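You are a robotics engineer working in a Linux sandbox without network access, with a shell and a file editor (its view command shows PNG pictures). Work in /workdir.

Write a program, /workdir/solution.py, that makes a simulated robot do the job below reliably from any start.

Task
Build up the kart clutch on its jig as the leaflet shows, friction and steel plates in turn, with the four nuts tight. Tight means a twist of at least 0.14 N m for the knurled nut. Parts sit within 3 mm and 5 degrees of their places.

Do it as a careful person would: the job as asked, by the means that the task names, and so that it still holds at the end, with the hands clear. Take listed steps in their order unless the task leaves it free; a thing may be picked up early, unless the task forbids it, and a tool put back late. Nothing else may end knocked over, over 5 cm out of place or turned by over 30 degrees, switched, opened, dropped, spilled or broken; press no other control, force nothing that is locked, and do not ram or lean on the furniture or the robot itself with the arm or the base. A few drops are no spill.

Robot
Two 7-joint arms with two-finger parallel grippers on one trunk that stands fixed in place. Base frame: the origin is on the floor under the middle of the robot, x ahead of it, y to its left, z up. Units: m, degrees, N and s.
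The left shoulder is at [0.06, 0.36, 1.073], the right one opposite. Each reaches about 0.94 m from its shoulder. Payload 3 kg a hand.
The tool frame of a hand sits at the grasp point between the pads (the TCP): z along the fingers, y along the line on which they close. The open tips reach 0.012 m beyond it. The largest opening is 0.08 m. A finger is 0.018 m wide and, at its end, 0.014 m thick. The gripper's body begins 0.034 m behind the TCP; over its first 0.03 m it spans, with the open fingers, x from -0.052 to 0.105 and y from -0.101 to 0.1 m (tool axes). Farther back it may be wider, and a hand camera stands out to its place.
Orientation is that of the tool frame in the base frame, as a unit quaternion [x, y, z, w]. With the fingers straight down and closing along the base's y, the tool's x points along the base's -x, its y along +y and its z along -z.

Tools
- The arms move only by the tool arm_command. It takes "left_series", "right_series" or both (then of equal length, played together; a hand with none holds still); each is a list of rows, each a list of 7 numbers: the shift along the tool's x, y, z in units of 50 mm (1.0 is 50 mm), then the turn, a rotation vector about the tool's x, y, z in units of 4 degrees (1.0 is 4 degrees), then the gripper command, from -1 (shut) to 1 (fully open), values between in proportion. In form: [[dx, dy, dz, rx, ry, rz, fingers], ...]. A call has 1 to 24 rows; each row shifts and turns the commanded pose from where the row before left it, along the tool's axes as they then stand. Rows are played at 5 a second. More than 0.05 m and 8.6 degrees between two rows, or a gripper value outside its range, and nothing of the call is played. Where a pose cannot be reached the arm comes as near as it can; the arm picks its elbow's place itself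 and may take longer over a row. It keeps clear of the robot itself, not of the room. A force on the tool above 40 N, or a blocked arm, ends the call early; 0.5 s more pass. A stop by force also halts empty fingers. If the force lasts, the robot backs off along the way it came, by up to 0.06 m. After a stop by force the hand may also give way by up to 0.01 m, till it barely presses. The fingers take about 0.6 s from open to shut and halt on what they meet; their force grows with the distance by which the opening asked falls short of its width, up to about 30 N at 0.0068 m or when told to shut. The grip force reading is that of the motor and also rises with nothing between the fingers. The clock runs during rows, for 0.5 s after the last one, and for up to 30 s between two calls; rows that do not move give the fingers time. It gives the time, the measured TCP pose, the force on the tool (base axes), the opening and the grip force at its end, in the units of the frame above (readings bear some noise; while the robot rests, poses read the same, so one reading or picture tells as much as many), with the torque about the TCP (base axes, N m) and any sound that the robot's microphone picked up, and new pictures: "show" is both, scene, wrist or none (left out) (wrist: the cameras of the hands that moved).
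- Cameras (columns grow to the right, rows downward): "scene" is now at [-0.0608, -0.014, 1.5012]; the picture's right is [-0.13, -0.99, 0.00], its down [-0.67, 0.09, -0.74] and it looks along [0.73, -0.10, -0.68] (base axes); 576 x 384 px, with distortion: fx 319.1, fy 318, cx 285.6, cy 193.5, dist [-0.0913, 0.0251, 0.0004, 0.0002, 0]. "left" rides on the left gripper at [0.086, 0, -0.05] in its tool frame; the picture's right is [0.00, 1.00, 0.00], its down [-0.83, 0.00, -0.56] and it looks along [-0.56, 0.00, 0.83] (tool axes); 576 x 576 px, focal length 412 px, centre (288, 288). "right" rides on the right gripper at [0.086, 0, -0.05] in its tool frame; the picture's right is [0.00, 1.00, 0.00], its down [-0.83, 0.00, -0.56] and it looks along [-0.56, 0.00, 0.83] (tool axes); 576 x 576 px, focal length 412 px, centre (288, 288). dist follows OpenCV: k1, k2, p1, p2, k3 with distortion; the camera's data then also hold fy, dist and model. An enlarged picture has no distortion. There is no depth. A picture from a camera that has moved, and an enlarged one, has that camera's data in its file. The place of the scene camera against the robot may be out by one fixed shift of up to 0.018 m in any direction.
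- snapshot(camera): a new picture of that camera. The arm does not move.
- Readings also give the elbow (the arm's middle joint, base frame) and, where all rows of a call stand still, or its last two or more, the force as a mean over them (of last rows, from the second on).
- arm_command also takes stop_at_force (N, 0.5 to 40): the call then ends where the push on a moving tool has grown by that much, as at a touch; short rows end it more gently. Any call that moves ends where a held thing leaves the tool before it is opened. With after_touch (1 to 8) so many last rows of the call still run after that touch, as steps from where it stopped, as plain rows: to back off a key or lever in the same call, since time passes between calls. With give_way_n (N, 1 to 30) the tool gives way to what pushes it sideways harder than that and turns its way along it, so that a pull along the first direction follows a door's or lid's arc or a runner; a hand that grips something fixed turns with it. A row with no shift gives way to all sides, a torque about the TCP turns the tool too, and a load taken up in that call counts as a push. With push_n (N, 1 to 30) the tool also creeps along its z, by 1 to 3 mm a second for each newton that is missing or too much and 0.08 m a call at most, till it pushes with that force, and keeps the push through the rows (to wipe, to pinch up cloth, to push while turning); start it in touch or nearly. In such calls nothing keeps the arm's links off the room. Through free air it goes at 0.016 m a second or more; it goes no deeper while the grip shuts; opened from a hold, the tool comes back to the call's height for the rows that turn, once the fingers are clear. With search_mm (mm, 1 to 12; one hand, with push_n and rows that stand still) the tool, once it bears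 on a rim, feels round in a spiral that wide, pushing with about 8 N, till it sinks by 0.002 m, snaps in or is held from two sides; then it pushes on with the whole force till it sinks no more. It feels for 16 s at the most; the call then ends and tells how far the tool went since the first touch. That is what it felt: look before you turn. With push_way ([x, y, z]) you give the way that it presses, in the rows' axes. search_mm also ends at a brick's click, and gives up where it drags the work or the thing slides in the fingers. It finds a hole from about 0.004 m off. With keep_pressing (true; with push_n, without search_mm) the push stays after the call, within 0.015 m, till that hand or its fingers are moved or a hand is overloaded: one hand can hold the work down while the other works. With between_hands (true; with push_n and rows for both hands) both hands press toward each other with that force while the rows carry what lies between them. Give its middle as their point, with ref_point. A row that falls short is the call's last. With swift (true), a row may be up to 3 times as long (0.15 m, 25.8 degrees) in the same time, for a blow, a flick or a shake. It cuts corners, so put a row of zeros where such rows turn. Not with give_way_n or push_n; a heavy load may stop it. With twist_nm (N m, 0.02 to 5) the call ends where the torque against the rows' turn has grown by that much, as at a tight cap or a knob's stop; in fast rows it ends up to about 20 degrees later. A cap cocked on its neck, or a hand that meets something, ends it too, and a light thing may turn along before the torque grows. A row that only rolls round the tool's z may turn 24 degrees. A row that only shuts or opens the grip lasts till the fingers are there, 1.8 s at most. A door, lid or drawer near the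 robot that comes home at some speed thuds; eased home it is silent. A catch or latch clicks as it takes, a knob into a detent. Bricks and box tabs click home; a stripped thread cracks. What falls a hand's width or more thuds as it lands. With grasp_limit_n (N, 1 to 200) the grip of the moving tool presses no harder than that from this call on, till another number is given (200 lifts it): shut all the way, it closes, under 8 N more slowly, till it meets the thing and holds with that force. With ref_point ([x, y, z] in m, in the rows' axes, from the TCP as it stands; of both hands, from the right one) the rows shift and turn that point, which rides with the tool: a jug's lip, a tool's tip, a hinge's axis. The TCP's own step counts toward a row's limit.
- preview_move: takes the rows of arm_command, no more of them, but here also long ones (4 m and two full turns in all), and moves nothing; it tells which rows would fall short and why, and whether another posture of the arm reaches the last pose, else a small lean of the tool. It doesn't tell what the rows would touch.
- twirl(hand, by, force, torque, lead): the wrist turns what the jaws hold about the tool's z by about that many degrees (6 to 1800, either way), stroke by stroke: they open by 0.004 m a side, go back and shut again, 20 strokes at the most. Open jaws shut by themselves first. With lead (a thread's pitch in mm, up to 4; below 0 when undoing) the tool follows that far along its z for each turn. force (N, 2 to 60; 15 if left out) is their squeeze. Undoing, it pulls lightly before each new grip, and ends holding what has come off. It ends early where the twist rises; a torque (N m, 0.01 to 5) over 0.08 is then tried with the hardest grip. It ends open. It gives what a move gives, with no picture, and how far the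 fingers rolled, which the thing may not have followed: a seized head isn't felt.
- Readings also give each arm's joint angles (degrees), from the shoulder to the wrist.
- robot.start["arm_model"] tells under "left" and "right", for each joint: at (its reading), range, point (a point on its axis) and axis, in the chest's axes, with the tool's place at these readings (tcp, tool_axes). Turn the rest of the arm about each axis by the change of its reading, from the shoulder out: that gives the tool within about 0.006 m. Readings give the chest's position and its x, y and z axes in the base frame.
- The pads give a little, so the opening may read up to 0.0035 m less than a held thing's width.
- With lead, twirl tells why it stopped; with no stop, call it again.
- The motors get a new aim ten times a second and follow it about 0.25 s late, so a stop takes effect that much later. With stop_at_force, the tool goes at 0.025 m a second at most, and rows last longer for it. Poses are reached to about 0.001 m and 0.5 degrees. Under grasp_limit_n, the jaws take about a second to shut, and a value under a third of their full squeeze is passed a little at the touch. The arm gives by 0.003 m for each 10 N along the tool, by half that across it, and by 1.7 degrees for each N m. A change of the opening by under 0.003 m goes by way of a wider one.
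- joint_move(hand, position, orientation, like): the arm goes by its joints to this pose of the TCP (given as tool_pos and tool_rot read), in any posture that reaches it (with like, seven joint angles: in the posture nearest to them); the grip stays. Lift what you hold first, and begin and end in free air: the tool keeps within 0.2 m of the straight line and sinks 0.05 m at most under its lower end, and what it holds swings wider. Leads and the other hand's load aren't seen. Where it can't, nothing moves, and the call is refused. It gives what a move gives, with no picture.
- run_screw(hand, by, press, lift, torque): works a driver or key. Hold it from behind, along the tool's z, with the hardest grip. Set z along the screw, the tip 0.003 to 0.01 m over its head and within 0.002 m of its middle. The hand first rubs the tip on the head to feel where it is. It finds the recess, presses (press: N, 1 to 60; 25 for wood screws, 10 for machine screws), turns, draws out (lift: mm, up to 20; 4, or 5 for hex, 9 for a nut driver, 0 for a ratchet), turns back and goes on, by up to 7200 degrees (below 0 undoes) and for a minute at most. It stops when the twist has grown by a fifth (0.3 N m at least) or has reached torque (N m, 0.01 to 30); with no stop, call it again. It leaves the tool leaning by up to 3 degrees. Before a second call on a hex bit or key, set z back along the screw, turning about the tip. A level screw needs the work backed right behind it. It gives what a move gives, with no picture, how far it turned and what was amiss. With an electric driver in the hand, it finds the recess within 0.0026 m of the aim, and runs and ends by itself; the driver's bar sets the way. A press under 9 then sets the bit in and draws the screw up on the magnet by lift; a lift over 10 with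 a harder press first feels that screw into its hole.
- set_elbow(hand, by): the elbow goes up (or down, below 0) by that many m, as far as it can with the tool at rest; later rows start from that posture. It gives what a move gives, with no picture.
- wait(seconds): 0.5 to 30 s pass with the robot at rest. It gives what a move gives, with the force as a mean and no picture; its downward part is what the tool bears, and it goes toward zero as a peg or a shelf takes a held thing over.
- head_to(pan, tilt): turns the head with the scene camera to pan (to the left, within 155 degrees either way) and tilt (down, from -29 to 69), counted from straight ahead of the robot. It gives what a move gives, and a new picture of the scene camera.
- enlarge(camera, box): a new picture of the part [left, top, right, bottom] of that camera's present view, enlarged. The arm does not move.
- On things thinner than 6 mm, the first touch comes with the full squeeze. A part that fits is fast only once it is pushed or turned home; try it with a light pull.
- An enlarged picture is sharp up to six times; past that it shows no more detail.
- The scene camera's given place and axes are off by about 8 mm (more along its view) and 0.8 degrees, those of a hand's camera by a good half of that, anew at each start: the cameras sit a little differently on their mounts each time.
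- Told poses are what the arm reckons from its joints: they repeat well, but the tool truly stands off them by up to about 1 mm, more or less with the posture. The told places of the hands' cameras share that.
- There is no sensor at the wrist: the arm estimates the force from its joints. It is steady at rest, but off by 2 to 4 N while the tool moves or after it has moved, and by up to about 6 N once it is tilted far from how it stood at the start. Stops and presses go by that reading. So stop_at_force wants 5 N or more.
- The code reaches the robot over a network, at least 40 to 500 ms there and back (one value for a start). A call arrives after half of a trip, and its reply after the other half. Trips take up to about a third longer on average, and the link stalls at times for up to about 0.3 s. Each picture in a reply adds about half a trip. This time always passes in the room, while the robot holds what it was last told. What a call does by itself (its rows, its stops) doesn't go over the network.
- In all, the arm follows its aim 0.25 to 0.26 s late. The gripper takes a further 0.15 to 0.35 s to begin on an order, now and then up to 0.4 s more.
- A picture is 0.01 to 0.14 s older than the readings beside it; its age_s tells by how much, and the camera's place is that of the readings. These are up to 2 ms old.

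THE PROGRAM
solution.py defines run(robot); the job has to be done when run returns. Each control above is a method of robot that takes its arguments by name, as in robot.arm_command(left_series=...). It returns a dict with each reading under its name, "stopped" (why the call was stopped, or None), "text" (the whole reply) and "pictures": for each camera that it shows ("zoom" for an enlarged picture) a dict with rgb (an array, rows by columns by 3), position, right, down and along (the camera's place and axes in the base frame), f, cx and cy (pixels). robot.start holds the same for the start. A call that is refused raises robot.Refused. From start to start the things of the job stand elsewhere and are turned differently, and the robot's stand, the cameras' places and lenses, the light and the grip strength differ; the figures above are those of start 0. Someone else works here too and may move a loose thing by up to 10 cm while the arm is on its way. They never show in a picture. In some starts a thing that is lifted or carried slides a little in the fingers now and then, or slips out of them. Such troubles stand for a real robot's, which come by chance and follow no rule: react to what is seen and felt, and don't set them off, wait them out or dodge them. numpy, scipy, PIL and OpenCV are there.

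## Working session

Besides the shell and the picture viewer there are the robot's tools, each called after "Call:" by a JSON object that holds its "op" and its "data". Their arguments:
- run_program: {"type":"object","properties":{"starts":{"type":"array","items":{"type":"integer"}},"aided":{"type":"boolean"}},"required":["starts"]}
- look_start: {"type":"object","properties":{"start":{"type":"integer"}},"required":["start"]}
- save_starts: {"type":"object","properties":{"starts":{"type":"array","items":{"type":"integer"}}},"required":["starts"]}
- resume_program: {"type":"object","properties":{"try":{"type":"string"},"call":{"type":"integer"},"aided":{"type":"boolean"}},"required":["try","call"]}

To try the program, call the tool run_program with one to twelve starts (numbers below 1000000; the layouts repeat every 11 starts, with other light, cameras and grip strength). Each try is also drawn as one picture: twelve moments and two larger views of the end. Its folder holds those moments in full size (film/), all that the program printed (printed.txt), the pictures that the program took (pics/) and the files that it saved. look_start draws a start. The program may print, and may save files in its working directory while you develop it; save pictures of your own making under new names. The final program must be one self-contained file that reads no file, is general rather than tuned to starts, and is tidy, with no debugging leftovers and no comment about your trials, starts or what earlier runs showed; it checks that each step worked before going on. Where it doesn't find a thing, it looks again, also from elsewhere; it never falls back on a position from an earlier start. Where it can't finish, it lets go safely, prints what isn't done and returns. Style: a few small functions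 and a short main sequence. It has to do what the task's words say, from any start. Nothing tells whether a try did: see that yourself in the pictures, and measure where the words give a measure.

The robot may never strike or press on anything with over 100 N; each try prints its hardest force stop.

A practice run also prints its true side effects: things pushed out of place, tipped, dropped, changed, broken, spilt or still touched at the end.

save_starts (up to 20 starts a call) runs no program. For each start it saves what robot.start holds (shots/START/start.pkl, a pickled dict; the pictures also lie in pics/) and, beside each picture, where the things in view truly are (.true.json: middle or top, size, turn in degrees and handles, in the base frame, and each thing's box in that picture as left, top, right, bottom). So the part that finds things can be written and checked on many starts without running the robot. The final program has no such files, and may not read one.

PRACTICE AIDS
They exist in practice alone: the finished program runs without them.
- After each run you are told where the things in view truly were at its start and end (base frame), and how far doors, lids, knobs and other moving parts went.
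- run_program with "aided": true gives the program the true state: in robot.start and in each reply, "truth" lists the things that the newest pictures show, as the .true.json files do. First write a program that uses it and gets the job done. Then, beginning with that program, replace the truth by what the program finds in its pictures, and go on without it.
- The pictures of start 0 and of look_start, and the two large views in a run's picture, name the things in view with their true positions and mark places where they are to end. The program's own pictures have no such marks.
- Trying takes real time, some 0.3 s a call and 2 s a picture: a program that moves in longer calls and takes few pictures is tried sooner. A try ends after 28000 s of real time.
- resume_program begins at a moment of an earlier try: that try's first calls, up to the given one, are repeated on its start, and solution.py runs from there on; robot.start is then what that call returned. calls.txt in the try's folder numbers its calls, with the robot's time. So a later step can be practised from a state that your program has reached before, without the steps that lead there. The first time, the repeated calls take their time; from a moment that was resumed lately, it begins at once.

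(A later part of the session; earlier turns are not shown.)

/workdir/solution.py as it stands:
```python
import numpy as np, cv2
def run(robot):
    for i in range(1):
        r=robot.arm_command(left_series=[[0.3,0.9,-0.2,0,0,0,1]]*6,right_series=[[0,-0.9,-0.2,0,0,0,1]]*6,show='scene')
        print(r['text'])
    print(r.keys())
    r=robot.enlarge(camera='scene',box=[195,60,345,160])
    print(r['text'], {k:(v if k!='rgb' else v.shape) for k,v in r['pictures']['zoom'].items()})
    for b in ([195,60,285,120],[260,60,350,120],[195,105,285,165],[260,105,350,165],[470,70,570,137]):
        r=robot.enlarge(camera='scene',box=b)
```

View /workdir/tmp/a.png

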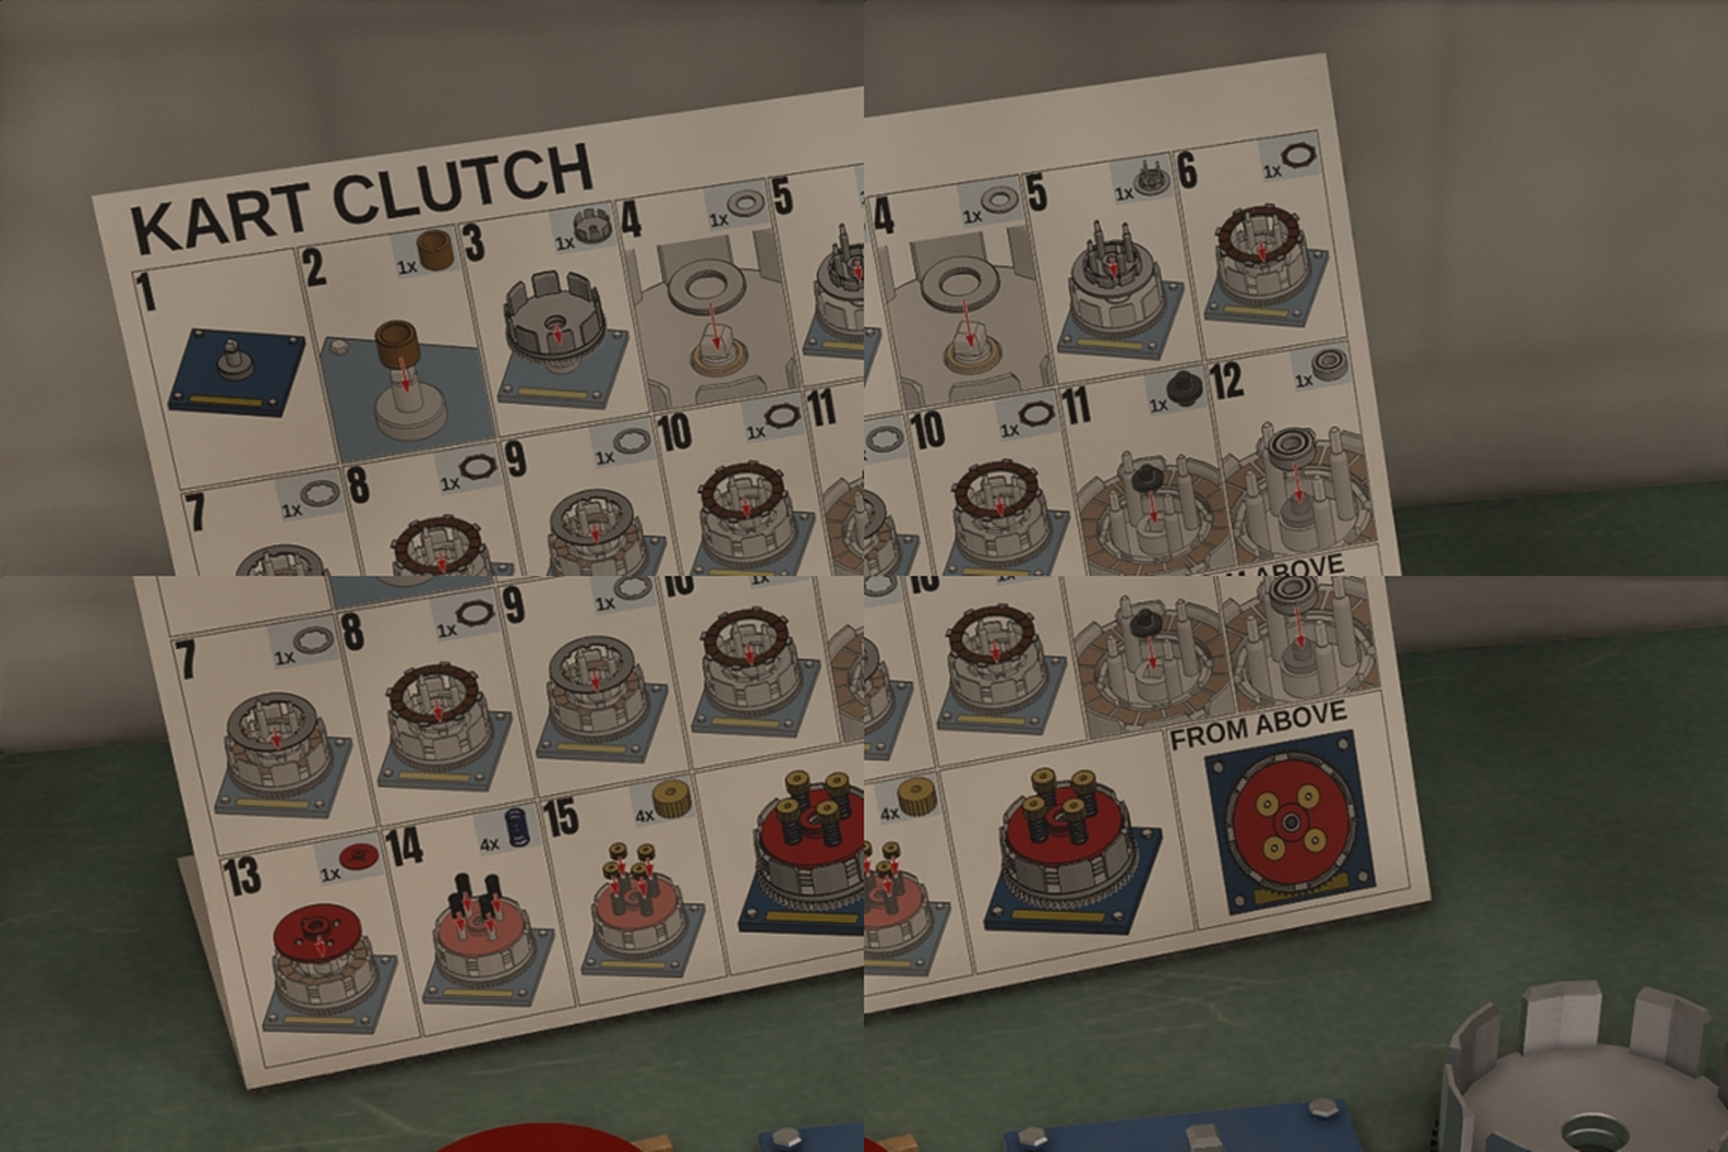

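```bash
cd /workdir; mkdir -p dev; cat > dev/base0.py <<'E'
import numpy as np, cv2, pickle, time
from scipy.spatial.transform import Rotation as Rot
np.set_printoptions(precision=4, suppress=True, linewidth=160)
DOWN = np.diag([-1., 1., -1.])
def Rz(a): return Rot.from_euler('z', a, degrees=True).as_matrix()
def Ry(a): return Rot.from_euler('y', a, degrees=True).as_matrix()
def Rx(a): return Rot.from_euler('x', a, degrees=True).as_matrix()
class B:
    def __init__(s, robot):
        s.robot=robot; s.r=robot.start; s.g={'left':1,'right':1}; s.log=[]
    def pose(s,h):
        return np.array(s.r[h+'_tool_pos']), Rot.from_quat(s.r[h+'_tool_rot']).as_matrix()
    def rows(s,h,p,R,step=0.04,astep=7,n=None):
        p0,R0=s.pose(h); p=np.array(p,float)
        rv=Rot.from_matrix(R0.T@R).as_rotvec()
        if n is None: n=max(1,int(np.ceil(max(np.linalg.norm(p-p0)/step,np.degrees(np.linalg.norm(rv))/astep))))
        out=[]
        for i in range(n):
            Ri=R0@Rot.from_rotvec(rv*i/n).as_matrix()
            out.append([*(Ri.T@(p-p0)/n/0.05),*(np.degrees(rv)/n/4),s.g[h]])
        return [[float(x) for x in r] for r in out]
    def go(s,h,p,R,step=0.04,astep=7,**k):
        rows=s.rows(h,p,R,step,astep)
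        for i in range(0,len(rows),24):
            s.r=s.robot.arm_command(**{h+'_series':rows[i:i+24]},**k)
            if s.r['stopped']: print('STOP',s.r['stopped']); break
        return s.r
    def pic(s,h,box=None,tag=''):
        r=s.robot.snapshot(camera=h) if box is None else s.robot.enlarge(camera=h,box=[int(b) for b in box])
        p=list(r['pictures'].values())[0]
        return p
E
cat dev/base0.py > solution.py; cat >> solution.py <<'E'
def run(robot):
    b=B(robot)
    for h,p in [('right',[0.854,-0.173,0.80]),('right',[0.95,-0.494,0.80]),('right',[0.83,0.15,0.77]),('right',[0.672,0.195,0.77]),('left',[0.854,-0.173,0.80]),('left',[0.83,0.15,0.77])]:
        r=robot.preview_move(**{h+'_series':b.rows(h,p,DOWN,n=8)})
        print(h,p,r['text'])
    r=b.go('right',[0.854,-0.173,0.90],DOWN,show='both'); print(r['text'])
    r=b.go('right',[0.95,-0.494,0.90],DOWN,show='both'); print(r['text'])
    r=b.go('left',[0.6,0.5,1.1],DOWN,show='both'); print(r['text'])
    r=b.go('right',[0.83,0.15,0.90],DOWN,show='both'); print(r['text'])
E
```

```text
(no output)
```

Call:
{"op": "run_program", "data": {"starts": [0]}}

```text
start 0: the program ran to its end; ended at 8 s after 10 calls; force stops 0; side effects: none; picture: runs/004_start0/film.png
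truly, at the start (base frame, m): bronze sleeve middle [0.738, -0.082, 0.749], turned -93.0 degrees; clutch basket middle [0.856, -0.331, 0.763], turned -112.0 degrees; thrust washer middle [0.723, -0.243, 0.75], turned -93.0 degrees; clutch hub middle [0.95, -0.494, 0.77], turned -79.0 degrees; friction plate middle [0.659, 0.035, 0.754], turned -95.0 degrees; steel plate middle [0.688, -0.361, 0.753], turned -80.0 degrees; friction plate middle [0.672, 0.195, 0.754], turned -95.0 degrees; steel plate middle [0.715, -0.519, 0.753], turned -80.0 degrees; friction plate middle [0.83, 0.15, 0.754], turned -79.0 degrees; pusher middle [0.724, -0.129, 0.758], turned -91.0 degrees; release bearing middle [0.717, -0.178, 0.744], turned -101.0 degrees; pressure plate middle [0.862, -0.007, 0.76], turned -79.0 degrees; clutch spring middle [0.667, -0.059, 0.754], turned -96.0 degrees; clutch spring middle [0.68, -0.131, 0.754], turned -96.0 degrees; clutch spring middle [0.655, -0.199, 0.754], turned -80.0 degrees; clutch spring middle [0.656, -0.252, 0.754], turned -100.0 degrees
truly, at the end (base frame, m): bronze sleeve middle [0.738, -0.082, 0.749], turned -93.0 degrees; clutch basket middle [0.856, -0.331, 0.763], turned -112.0 degrees; thrust washer middle [0.723, -0.243, 0.75], turned -93.0 degrees; clutch hub middle [0.95, -0.494, 0.77], turned -79.0 degrees; friction plate middle [0.659, 0.035, 0.754], turned -95.0 degrees; steel plate middle [0.688, -0.361, 0.753], turned -80.0 degrees; friction plate middle [0.672, 0.195, 0.754], turned -95.0 degrees; friction plate middle [0.83, 0.15, 0.754], turned -79.0 degrees; pusher middle [0.724, -0.129, 0.758], turned -91.0 degrees; release bearing middle [0.717, -0.178, 0.744], turned -101.0 degrees; pressure plate middle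 [0.862, -0.007, 0.76], turned -79.0 degrees; clutch spring middle [0.667, -0.059, 0.754], turned -96.0 degrees; clutch spring middle [0.68, -0.131, 0.754], turned -96.0 degrees; clutch spring middle [0.655, -0.199, 0.754], turned -80.0 degrees; clutch spring middle [0.656, -0.252, 0.754], turned -100.0 degrees; knurled nut middle [0.592, -0.105, 0.745], turned -85.0 degrees
0, 5.2, 98.4, -1.2, 68.7, 16.1]
left_elbow: [0.207, 0.3241, 1.362]
right_tool_pos: [0.8507, -0.1989, 0.9033]
right_tool_rot: [0.0, 1.0, 0.0, 0.002]
right_wrist_force: [-0.8, 0.3, 0.1]
right_ft_torque: [-0.24, -0.11, 0.13]
right_grip_width: 0.08
right_gripper_force: 0.0
right_joint angles: [10.8, 70.9, 2.4, 29.6, -2.4, 79.4, 12.1]
right_elbow: [0.379, -0.2959, 1.0979]
right hand out of reach, approached as far as the arm can: row 1 (row 1: the arm is stretched; short by 0.013 m and 0.0 degrees)
right joints allow a turn about the tool's z of: [110.0, -220.0]
chest position: [-0.0002, -0.0001, 1.0728]
chest axes: [[1.0, -0.0001, 0.0], [0.0001, 1.0, 0.0001], [0.0, -0.0001, 1.0]]
head pan, tilt: [-7.7, 42.6]
clock: 7.2
left_tool_pos: [0.5995, 0.5, 1.1005]
left_tool_rot: [0.002, 1.0, -0.002, 0.0]
left_wrist_force: [-0.4, -0.3, 0.4]
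left_ft_torque: [0.04, -0.15, -0.05]
left_grip_width: 0.08
left_gripper_force: 0.1
left_joint angles: [-6.0, 0.5, -8.6, 113.5, 0.3, 66.0, -14.9]
left_elbow: [0.1429, 0.3809, 1.3878]
right_tool_pos: [0.8508, -0.1985, 0.9037]
right_tool_rot: [0.0, 1.0, 0.0, 0.002]
right_wrist_force: [-0.8, -0.4, 0.9]
right_ft_torque: [-0.28, -0.06, -0.12]
right_grip_width: 0.08
right_gripper_force: 0.0
right_joint angles: [10.8, 71.1, 2.4, 29.2, -2.4, 79.5, 12.1]
right_elbow: [0.3791, -0.2951, 1.0982]
left joints allow a turn about the tool's z of: [190.0, -130.0]
chest position: [-0.0001, -0.0002, 1.0728]
chest axes: [[1.0, 0.0001, -0.0001], [-0.0001, 1.0, 0.0002], [0.0001, -0.0002, 1.0]]
head pan, tilt: [-7.7, 42.6]
clock: 8.1
left_tool_pos: [0.5994, 0.5004, 1.1004]
left_tool_rot: [0.001, 1.0, 0.0, 0.0]
left_wrist_force: [-0.4, 1.9, 1.3]
left_ft_torque: [-0.18, -0.15, 0.0]
left_grip_width: 0.08
left_gripper_force: 0.1
left_joint angles: [-6.0, 0.5, -8.6, 113.5, 0.1, 66.0, -14.7]
left_elbow: [0.1429, 0.3809, 1.3878]
right_tool_pos: [0.8485, -0.1883, 0.9036]
right_tool_rot: [0.0, 1.0, -0.001, 0.002]
right_wrist_force: [0.2, -0.9, 0.3]
right_ft_torque: [0.0, 0.01, -0.05]
right_grip_width: 0.08
right_gripper_force: 0.1
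right_joint angles: [11.6, 71.1, 2.4, 29.2, -2.4, 79.6, 12.8]
right_elbow: [0.3779, -0.2909, 1.097]
right hand out of reach, approached as far as the arm can: row 1 (row 1: the arm is stretched; short by 0.028 m and 0.0 degrees)
right joints allow a turn about the tool's z of: [110.0, -220.0]
chest position: [-0.0002, 0.0001, 1.0728]
chest axes: [[1.0, 0.0001, 0.0], [-0.0001, 1.0, -0.0001], [0.0, 0.0001, 1.0]]
head pan, tilt: [-7.7, 42.6]
```

```bash
cd /workdir; head -c 3500 runs/004_start0/printed.txt
```

```text
right [0.854, -0.173, 0.8] right hand would fall short: row 8 (row 8: the arm is stretched; short by 0.014 m and 0.0 degrees; no clear posture reaches the last pose from here; it does with the tool turned by [21.0, -21.0, 0.0] degrees about the base axes)
right [0.95, -0.494, 0.8] right hand would fall short: row 7, 8 (row 7: the arm is stretched; short by 0.044 m and 0.0 degrees; no clear posture reaches the last pose from here)
right [0.83, 0.15, 0.77] right hand would fall short: row 6, 7, 8 (row 6: the arm is stretched; short by 0.003 m and 0.0 degrees; no clear posture reaches the last pose from here)
right [0.672, 0.195, 0.77] right hand would fall short: row 6, 7, 8 (row 6: the arm would meet the other arm; short by 0.036 m and 0.0 degrees; no clear posture reaches the last pose from here; it does with the tool turned by [21.0, -21.0, 0.0] degrees about the base axes)
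left [0.854, -0.173, 0.8] left hand would fall short: row 5, 6, 7, 8 (row 5: the arm is stretched; short by 0.028 m and 0.0 degrees; no clear posture reaches the last pose from here)
left [0.83, 0.15, 0.77] every row is in reach
clock: 3.8
left_tool_pos: [0.6644, 0.1927, 1.0923]
left_tool_rot: [0.001, 1.0, 0.0, 0.0]
left_wrist_force: [-1.9, 0.2, 0.5]
left_ft_torque: [0.11, -0.26, 0.0]
left_grip_width: 0.08
left_gripper_force: 0.1
left_joint angles: [10.8, 13.1, 5.2, 98.3, -1.3, 68.7, 16.2]
left_elbow: [0.207, 0.3241, 1.362]
right_tool_pos: [0.8449, -0.1743, 0.9045]
right_tool_rot: [0.0, 1.0, 0.001, 0.001]
right_wrist_force: [0.0, -1.0, 1.8]
right_ft_torque: [-0.13, -0.13, -0.01]
right_grip_width: 0.08
right_gripper_force: 0.0
right_joint angles: [12.1, 71.2, 3.9, 28.9, -3.7, 79.9, 14.1]
right_elbow: [0.377, -0.2859, 1.0969]
right hand out of reach, approached as far as the arm can: row 10 (row 10: the arm is stretched; short by 0.01 m and 0.0 degrees)
right joints allow a turn about the tool's z of: [110.0, -220.0]
chest position: [-0.0003, -0.0, 1.0728]
chest axes: [[1.0, 0.0, 0.0001], [0.0, 1.0, 0.0], [-0.0001, 0.0, 1.0]]
head pan, tilt: [-7.7, 42.6]
clock: 4.9
left_tool_pos: [0.6644, 0.1928, 1.0923]
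left_tool_rot: [0.001, 1.0, 0.0, 0.0]
left_wrist_force: [-1.5, 1.3, 0.3]
left_ft_torque: [-0.09, -0.21, -0.06]
left_grip_width: 0.08
left_gripper_force: 0.0
left_joint angles: [10.8, 13.0, 5.2, 98.4, -1.2, 68.7, 16.1]
left_elbow: [0.207, 0.3241, 1.362]
right_tool_pos: [0.8507, -0.1989, 0.9033]
right_tool_rot: [0.0, 1.0, 0.0, 0.002]
right_wrist_force: [-0.8, 0.3, 0.1]
right_ft_torque: [-0.24, -0.11, 0.13]
right_grip_width: 0.08
right_gripper_force: 0.0
right_joint angles: [10.8, 70.9, 2.4, 29.6, -2.4, 79.4, 12.1]
right_elbow: [0.379, -0.2959, 1.0979]
right hand out of reach, approached as far as the arm can: row 1 (row 1: the arm is stretched; short by 0.013 m and 0.0 degrees)
right joints allow a turn about the tool's z of: [110.0, -220.0]
chest position: [-0.0002, -0.0001, 1.0728]
chest axes: [[1.0, -0.0001, 0.0], [0.0001, 1.0, 0.0001], [0.0, -0.0001, 1.0]]
head pan, tilt: [-7.7, 42.6]
clock: 7.2
left_tool_pos: [0.5995, 0.5, 1.1005]
left_tool_rot: [0.002, 1.0, -0.002, 0.0]
left_wrist_force: [-0.4, -0.3, 0.4]
left_ft_torque: [0.04, -0.15, -0.05]
left_grip_width: 0.08
left_gripper_force: 0.1
left_joint angles: [-6.0, 0.5, -8.6, 113.5, 0.3, 66.0, -14.9]
left_elbow: [0.1429, 0.3809, 1.3878]
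right_tool_pos: [0.8508, -0.1985, 0.9037]
right_tool_rot: [0.0, 1.0, 0.0, 0.002]
right_wrist_force: [-0.8, -0.4, 0.9]
right_ft_torque: [-0.28, -0.06, -0.12]
right_grip_width: 0.08
rig
```

View /workdir/runs/004_start0/film.png

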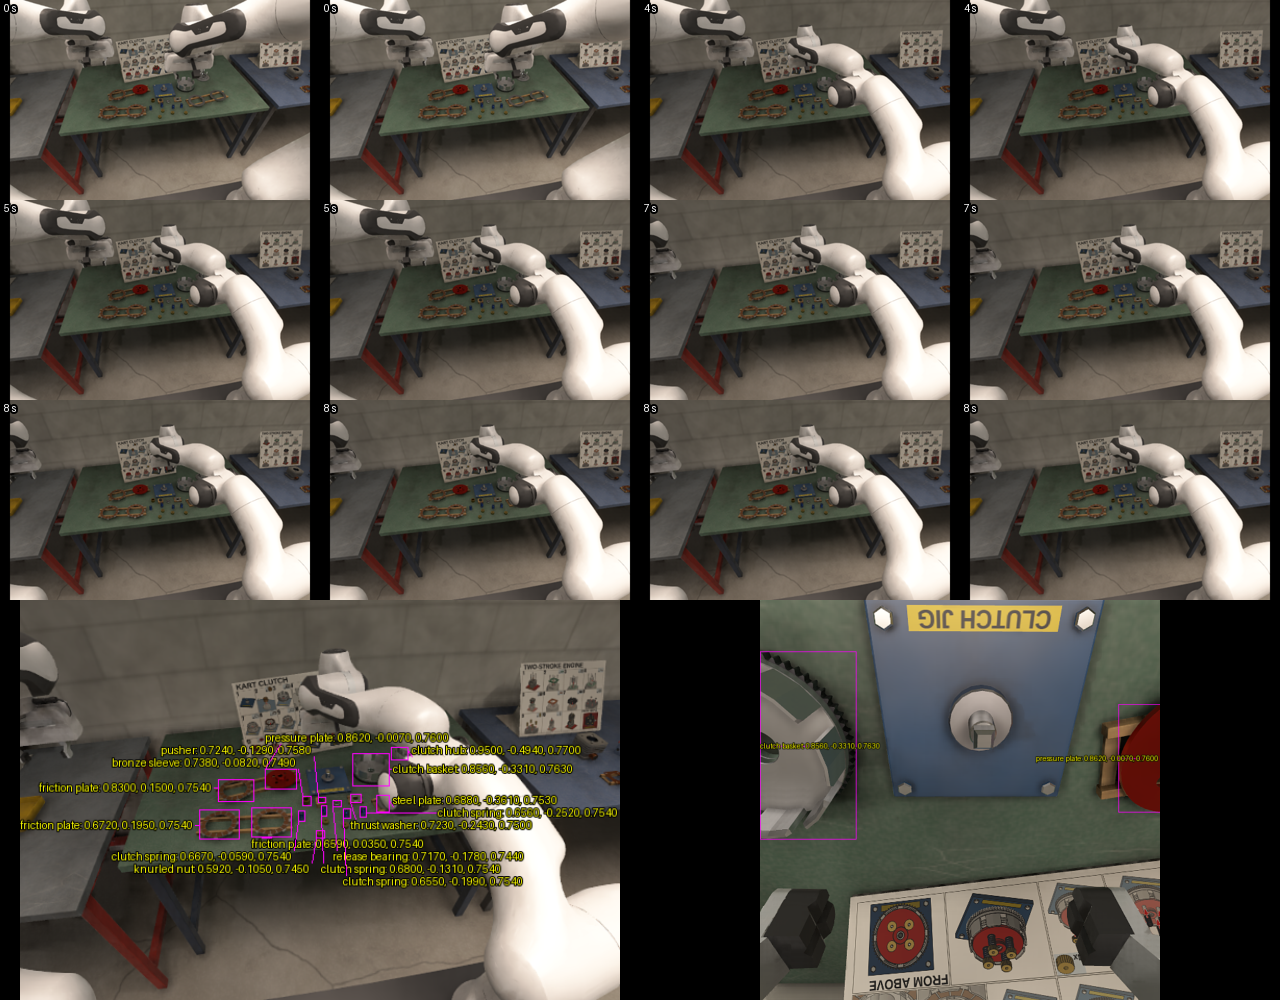

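```bash
cd /workdir; cat >> dev/base0.py <<'E'
def project(p,X):
    d=np.asarray(X,float)-p['position']
    z=d@p['along']
    return np.stack([p['cx']+p['f']*(d@p['right'])/z,p['cy']+p['f']*(d@p['down'])/z],-1)
def save(name,obj): pickle.dump(obj,open(name,'wb'))
def zoom_on(b,h,X,size,p=None):
    pos,R=b.pose(h)
    cam=dict(position=pos+R@[0.086,0,-0.05],right=R@[0,1,0],down=R@[-0.827,0,-0.5623],along=R@[-0.5623,0,0.827],f=412,cx=288,cy=288)
    u=project(cam,X); d=(np.array(X)-cam['position'])@cam['along']
    w=min(288,max(48,size/2*412/d))
    u=np.clip(u,w,576-w)
    return b.pic(h,[u[0]-w,u[1]-w,u[0]+w,u[1]+w])
E
cat dev/base0.py > solution.py; cat >> solution.py <<'E'
def run(robot):
    b=B(robot); out={}
    b.go('left',[0.6,0.45,1.1],DOWN)
    items=[('jig',[0.826,-0.174,0.765],0.07),('basket',[0.856,-0.331,0.763],0.16),('hub',[0.95,-0.494,0.77],0.14),('steel',[0.688,-0.361,0.753],0.14),
      ('washer',[0.723,-0.243,0.75],0.07),('bearing',[0.717,-0.178,0.744],0.05),('pusher',[0.724,-0.129,0.755],0.06),('sleeve',[0.738,-0.082,0.749],0.05),('spring',[0.667,-0.059,0.754],0.05),('nut',[0.592,-0.105,0.745],0.04),('fric',[0.659,0.035,0.754],0.14),('press',[0.862,-0.007,0.76],0.14)]
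    S=np.array([0.06,-0.36,0])
    for n,X,sz in items:
        X=np.array(X); d=X-S; d[2]=0; rad=np.linalg.norm(d); d/=rad; az=np.degrees(np.arctan2(d[1],d[0]))
        for k,(r,z) in enumerate([(min(rad+0.06,0.795),0.90),(min(rad-0.09,0.795),0.86)]):
            b.go('right',S+d*r+[0,0,z],Rz(az)@DOWN)
            out[n,k]=zoom_on(b,'right',X,sz)
            print(n,k,b.pose('right')[0])
    b.go('right',[0.6,-0.1,0.95],DOWN)
    b.go('left',[0.62,0.22,0.97],Rz(-90)@Ry(-40)@DOWN)
    out['hand',0]=b.pic('left')
    r=robot.enlarge(camera='scene',box=[220,80,400,200]); out['hand',1]=r['pictures']['zoom']
    save('look.pkl',out)
E
```

```text
(no output)
```

Call:
{"op": "run_program", "data": {"starts": [0]}}

```text
start 0: the program ran to its end; ended at 53 s after 53 calls; force stops 0; side effects: none; picture: runs/005_start0/film.png
truly, at the start (base frame, m): bronze sleeve middle [0.738, -0.082, 0.749], turned -93.0 degrees; clutch basket middle [0.856, -0.331, 0.763], turned -112.0 degrees; thrust washer middle [0.723, -0.243, 0.75], turned -93.0 degrees; clutch hub middle [0.95, -0.494, 0.77], turned -79.0 degrees; friction plate middle [0.659, 0.035, 0.754], turned -95.0 degrees; steel plate middle [0.688, -0.361, 0.753], turned -80.0 degrees; friction plate middle [0.672, 0.195, 0.754], turned -95.0 degrees; steel plate middle [0.715, -0.519, 0.753], turned -80.0 degrees; friction plate middle [0.83, 0.15, 0.754], turned -79.0 degrees; pusher middle [0.724, -0.129, 0.758], turned -91.0 degrees; release bearing middle [0.717, -0.178, 0.744], turned -101.0 degrees; pressure plate middle [0.862, -0.007, 0.76], turned -79.0 degrees; clutch spring middle [0.667, -0.059, 0.754], turned -96.0 degrees; clutch spring middle [0.68, -0.131, 0.754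], turned -96.0 degrees; clutch spring middle [0.655, -0.199, 0.754], turned -80.0 degrees; clutch spring middle [0.656, -0.252, 0.754], turned -100.0 degrees
truly, at the end (base frame, m): bronze sleeve middle [0.738, -0.082, 0.749], turned -93.0 degrees; clutch basket middle [0.856, -0.331, 0.763], turned -112.0 degrees; thrust washer middle [0.723, -0.243, 0.75], turned -93.0 degrees; clutch hub middle [0.95, -0.494, 0.77], turned -79.0 degrees; friction plate middle [0.659, 0.035, 0.754], turned -95.0 degrees; steel plate middle [0.688, -0.361, 0.753], turned -80.0 degrees; friction plate middle [0.672, 0.195, 0.754], turned -95.0 degrees; steel plate middle [0.715, -0.519, 0.753], turned -80.0 degrees; friction plate middle [0.83, 0.15, 0.754], turned -79.0 degrees; pusher middle [0.724, -0.129, 0.758], turned -91.0 degrees; release bearing middle [0.717, -0.178, 0.744], turned -101.0 degrees; pressure plate middle [0.862, -0.007, 0.76], turned -79.0 degrees; clutch spring middle [0.667, -0.059, 0.754], turned -96.0 degrees; clutch spring middle [0.68, -0.131, 0.754], turned -96.0 degrees; clutch spring middle [0.655, -0.199, 0.754], turned -80.0 degrees; clutch spring middle [0.656, -0.252, 0.754], turned -100.0 degrees
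jig 0 [ 0.8325 -0.1711  0.8996]
jig 1 [ 0.7384 -0.1958  0.8607]
basket 0 [ 0.8545 -0.3316  0.899 ]
basket 1 [ 0.7659 -0.3339  0.8602]
hub 0 [ 0.8468 -0.478   0.901 ]
hub 1 [ 0.8456 -0.4793  0.8595]
steel 0 [ 0.748  -0.3602  0.8989]
steel 1 [ 0.5983 -0.3599  0.8607]
washer 0 [ 0.7825 -0.2341  0.8997]
washer 1 [ 0.635  -0.2581  0.8606]
bearing 0 [ 0.7738 -0.1608  0.8995]
bearing 1 [ 0.6305 -0.2031  0.8599]
pusher 0 [ 0.7806 -0.1093  0.9001]
pusher 1 [ 0.6389 -0.1578  0.8592]
sleeve 0 [ 0.7936 -0.0595  0.8998]
sleeve 1 [ 0.655  -0.1165  0.8601]
spring 0 [ 0.7203 -0.0317  0.8985]
spring 1 [ 0.5863 -0.0989  0.8599]
nut 0 [ 0.6468 -0.0791  0.9004]
nut 1 [ 0.5104 -0.1449  0.8593]
fric 0 [0.7103 0.0679 0.8995]
fric 1 [ 0.5828 -0.0149  0.8607]
press 0 [ 0.7884 -0.039   0.8984]
press 1 [ 0.7798 -0.0426  0.8605]
```

```bash
cd /workdir; ls runs/005_start0 . ; cat > dev/show.py <<'E'
import pickle,cv2,numpy as np,sys
def sheet(ims,name,cols=3,size=576,labels=None,gain=1):
    out=[]
    for i,im in enumerate(ims):
        im=np.clip(im.astype(float)*gain,0,255).astype(np.uint8)
        h,w=im.shape[:2]; k=size/max(h,w)
        im=cv2.resize(im,(int(w*k),int(h*k)),interpolation=cv2.INTER_CUBIC if k>1 else cv2.INTER_AREA)
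        c=np.zeros((size,size,3),np.uint8); c[:im.shape[0],:im.shape[1]]=im if im.ndim==3 else im[...,None]
        if labels: cv2.putText(c,str(labels[i]),(4,18),0,0.55,(255,255,0),2)
        out.append(c)
    while len(out)%cols: out.append(out[0]*0)
    cv2.imwrite(name,np.vstack([np.hstack(out[i:i+cols]) for i in range(0,len(out),cols)])[...,::-1])
E
python3 - <<'E'
import sys; sys.path.insert(0,'/workdir/dev')
from show import *
import glob
f=glob.glob('/workdir/runs/005_start0/**/look.pkl',recursive=True); print(f)
o=pickle.load(open(f[0],'rb'))
K=list(o)
for j in range(5):
    ks=K[j*6:j*6+6]
    sheet([o[k]['rgb'] for k in ks],f'/workdir/tmp/s{j}.png',labels=ks,gain=1.3)
E
```

```text
.:
dev
pics
runs
shots
solution.py
start0
tmp

runs/005_start0:
calls.txt
film
film.png
look.pkl
pics
printed.txt
solution.py
['/workdir/runs/005_start0/look.pkl']
```

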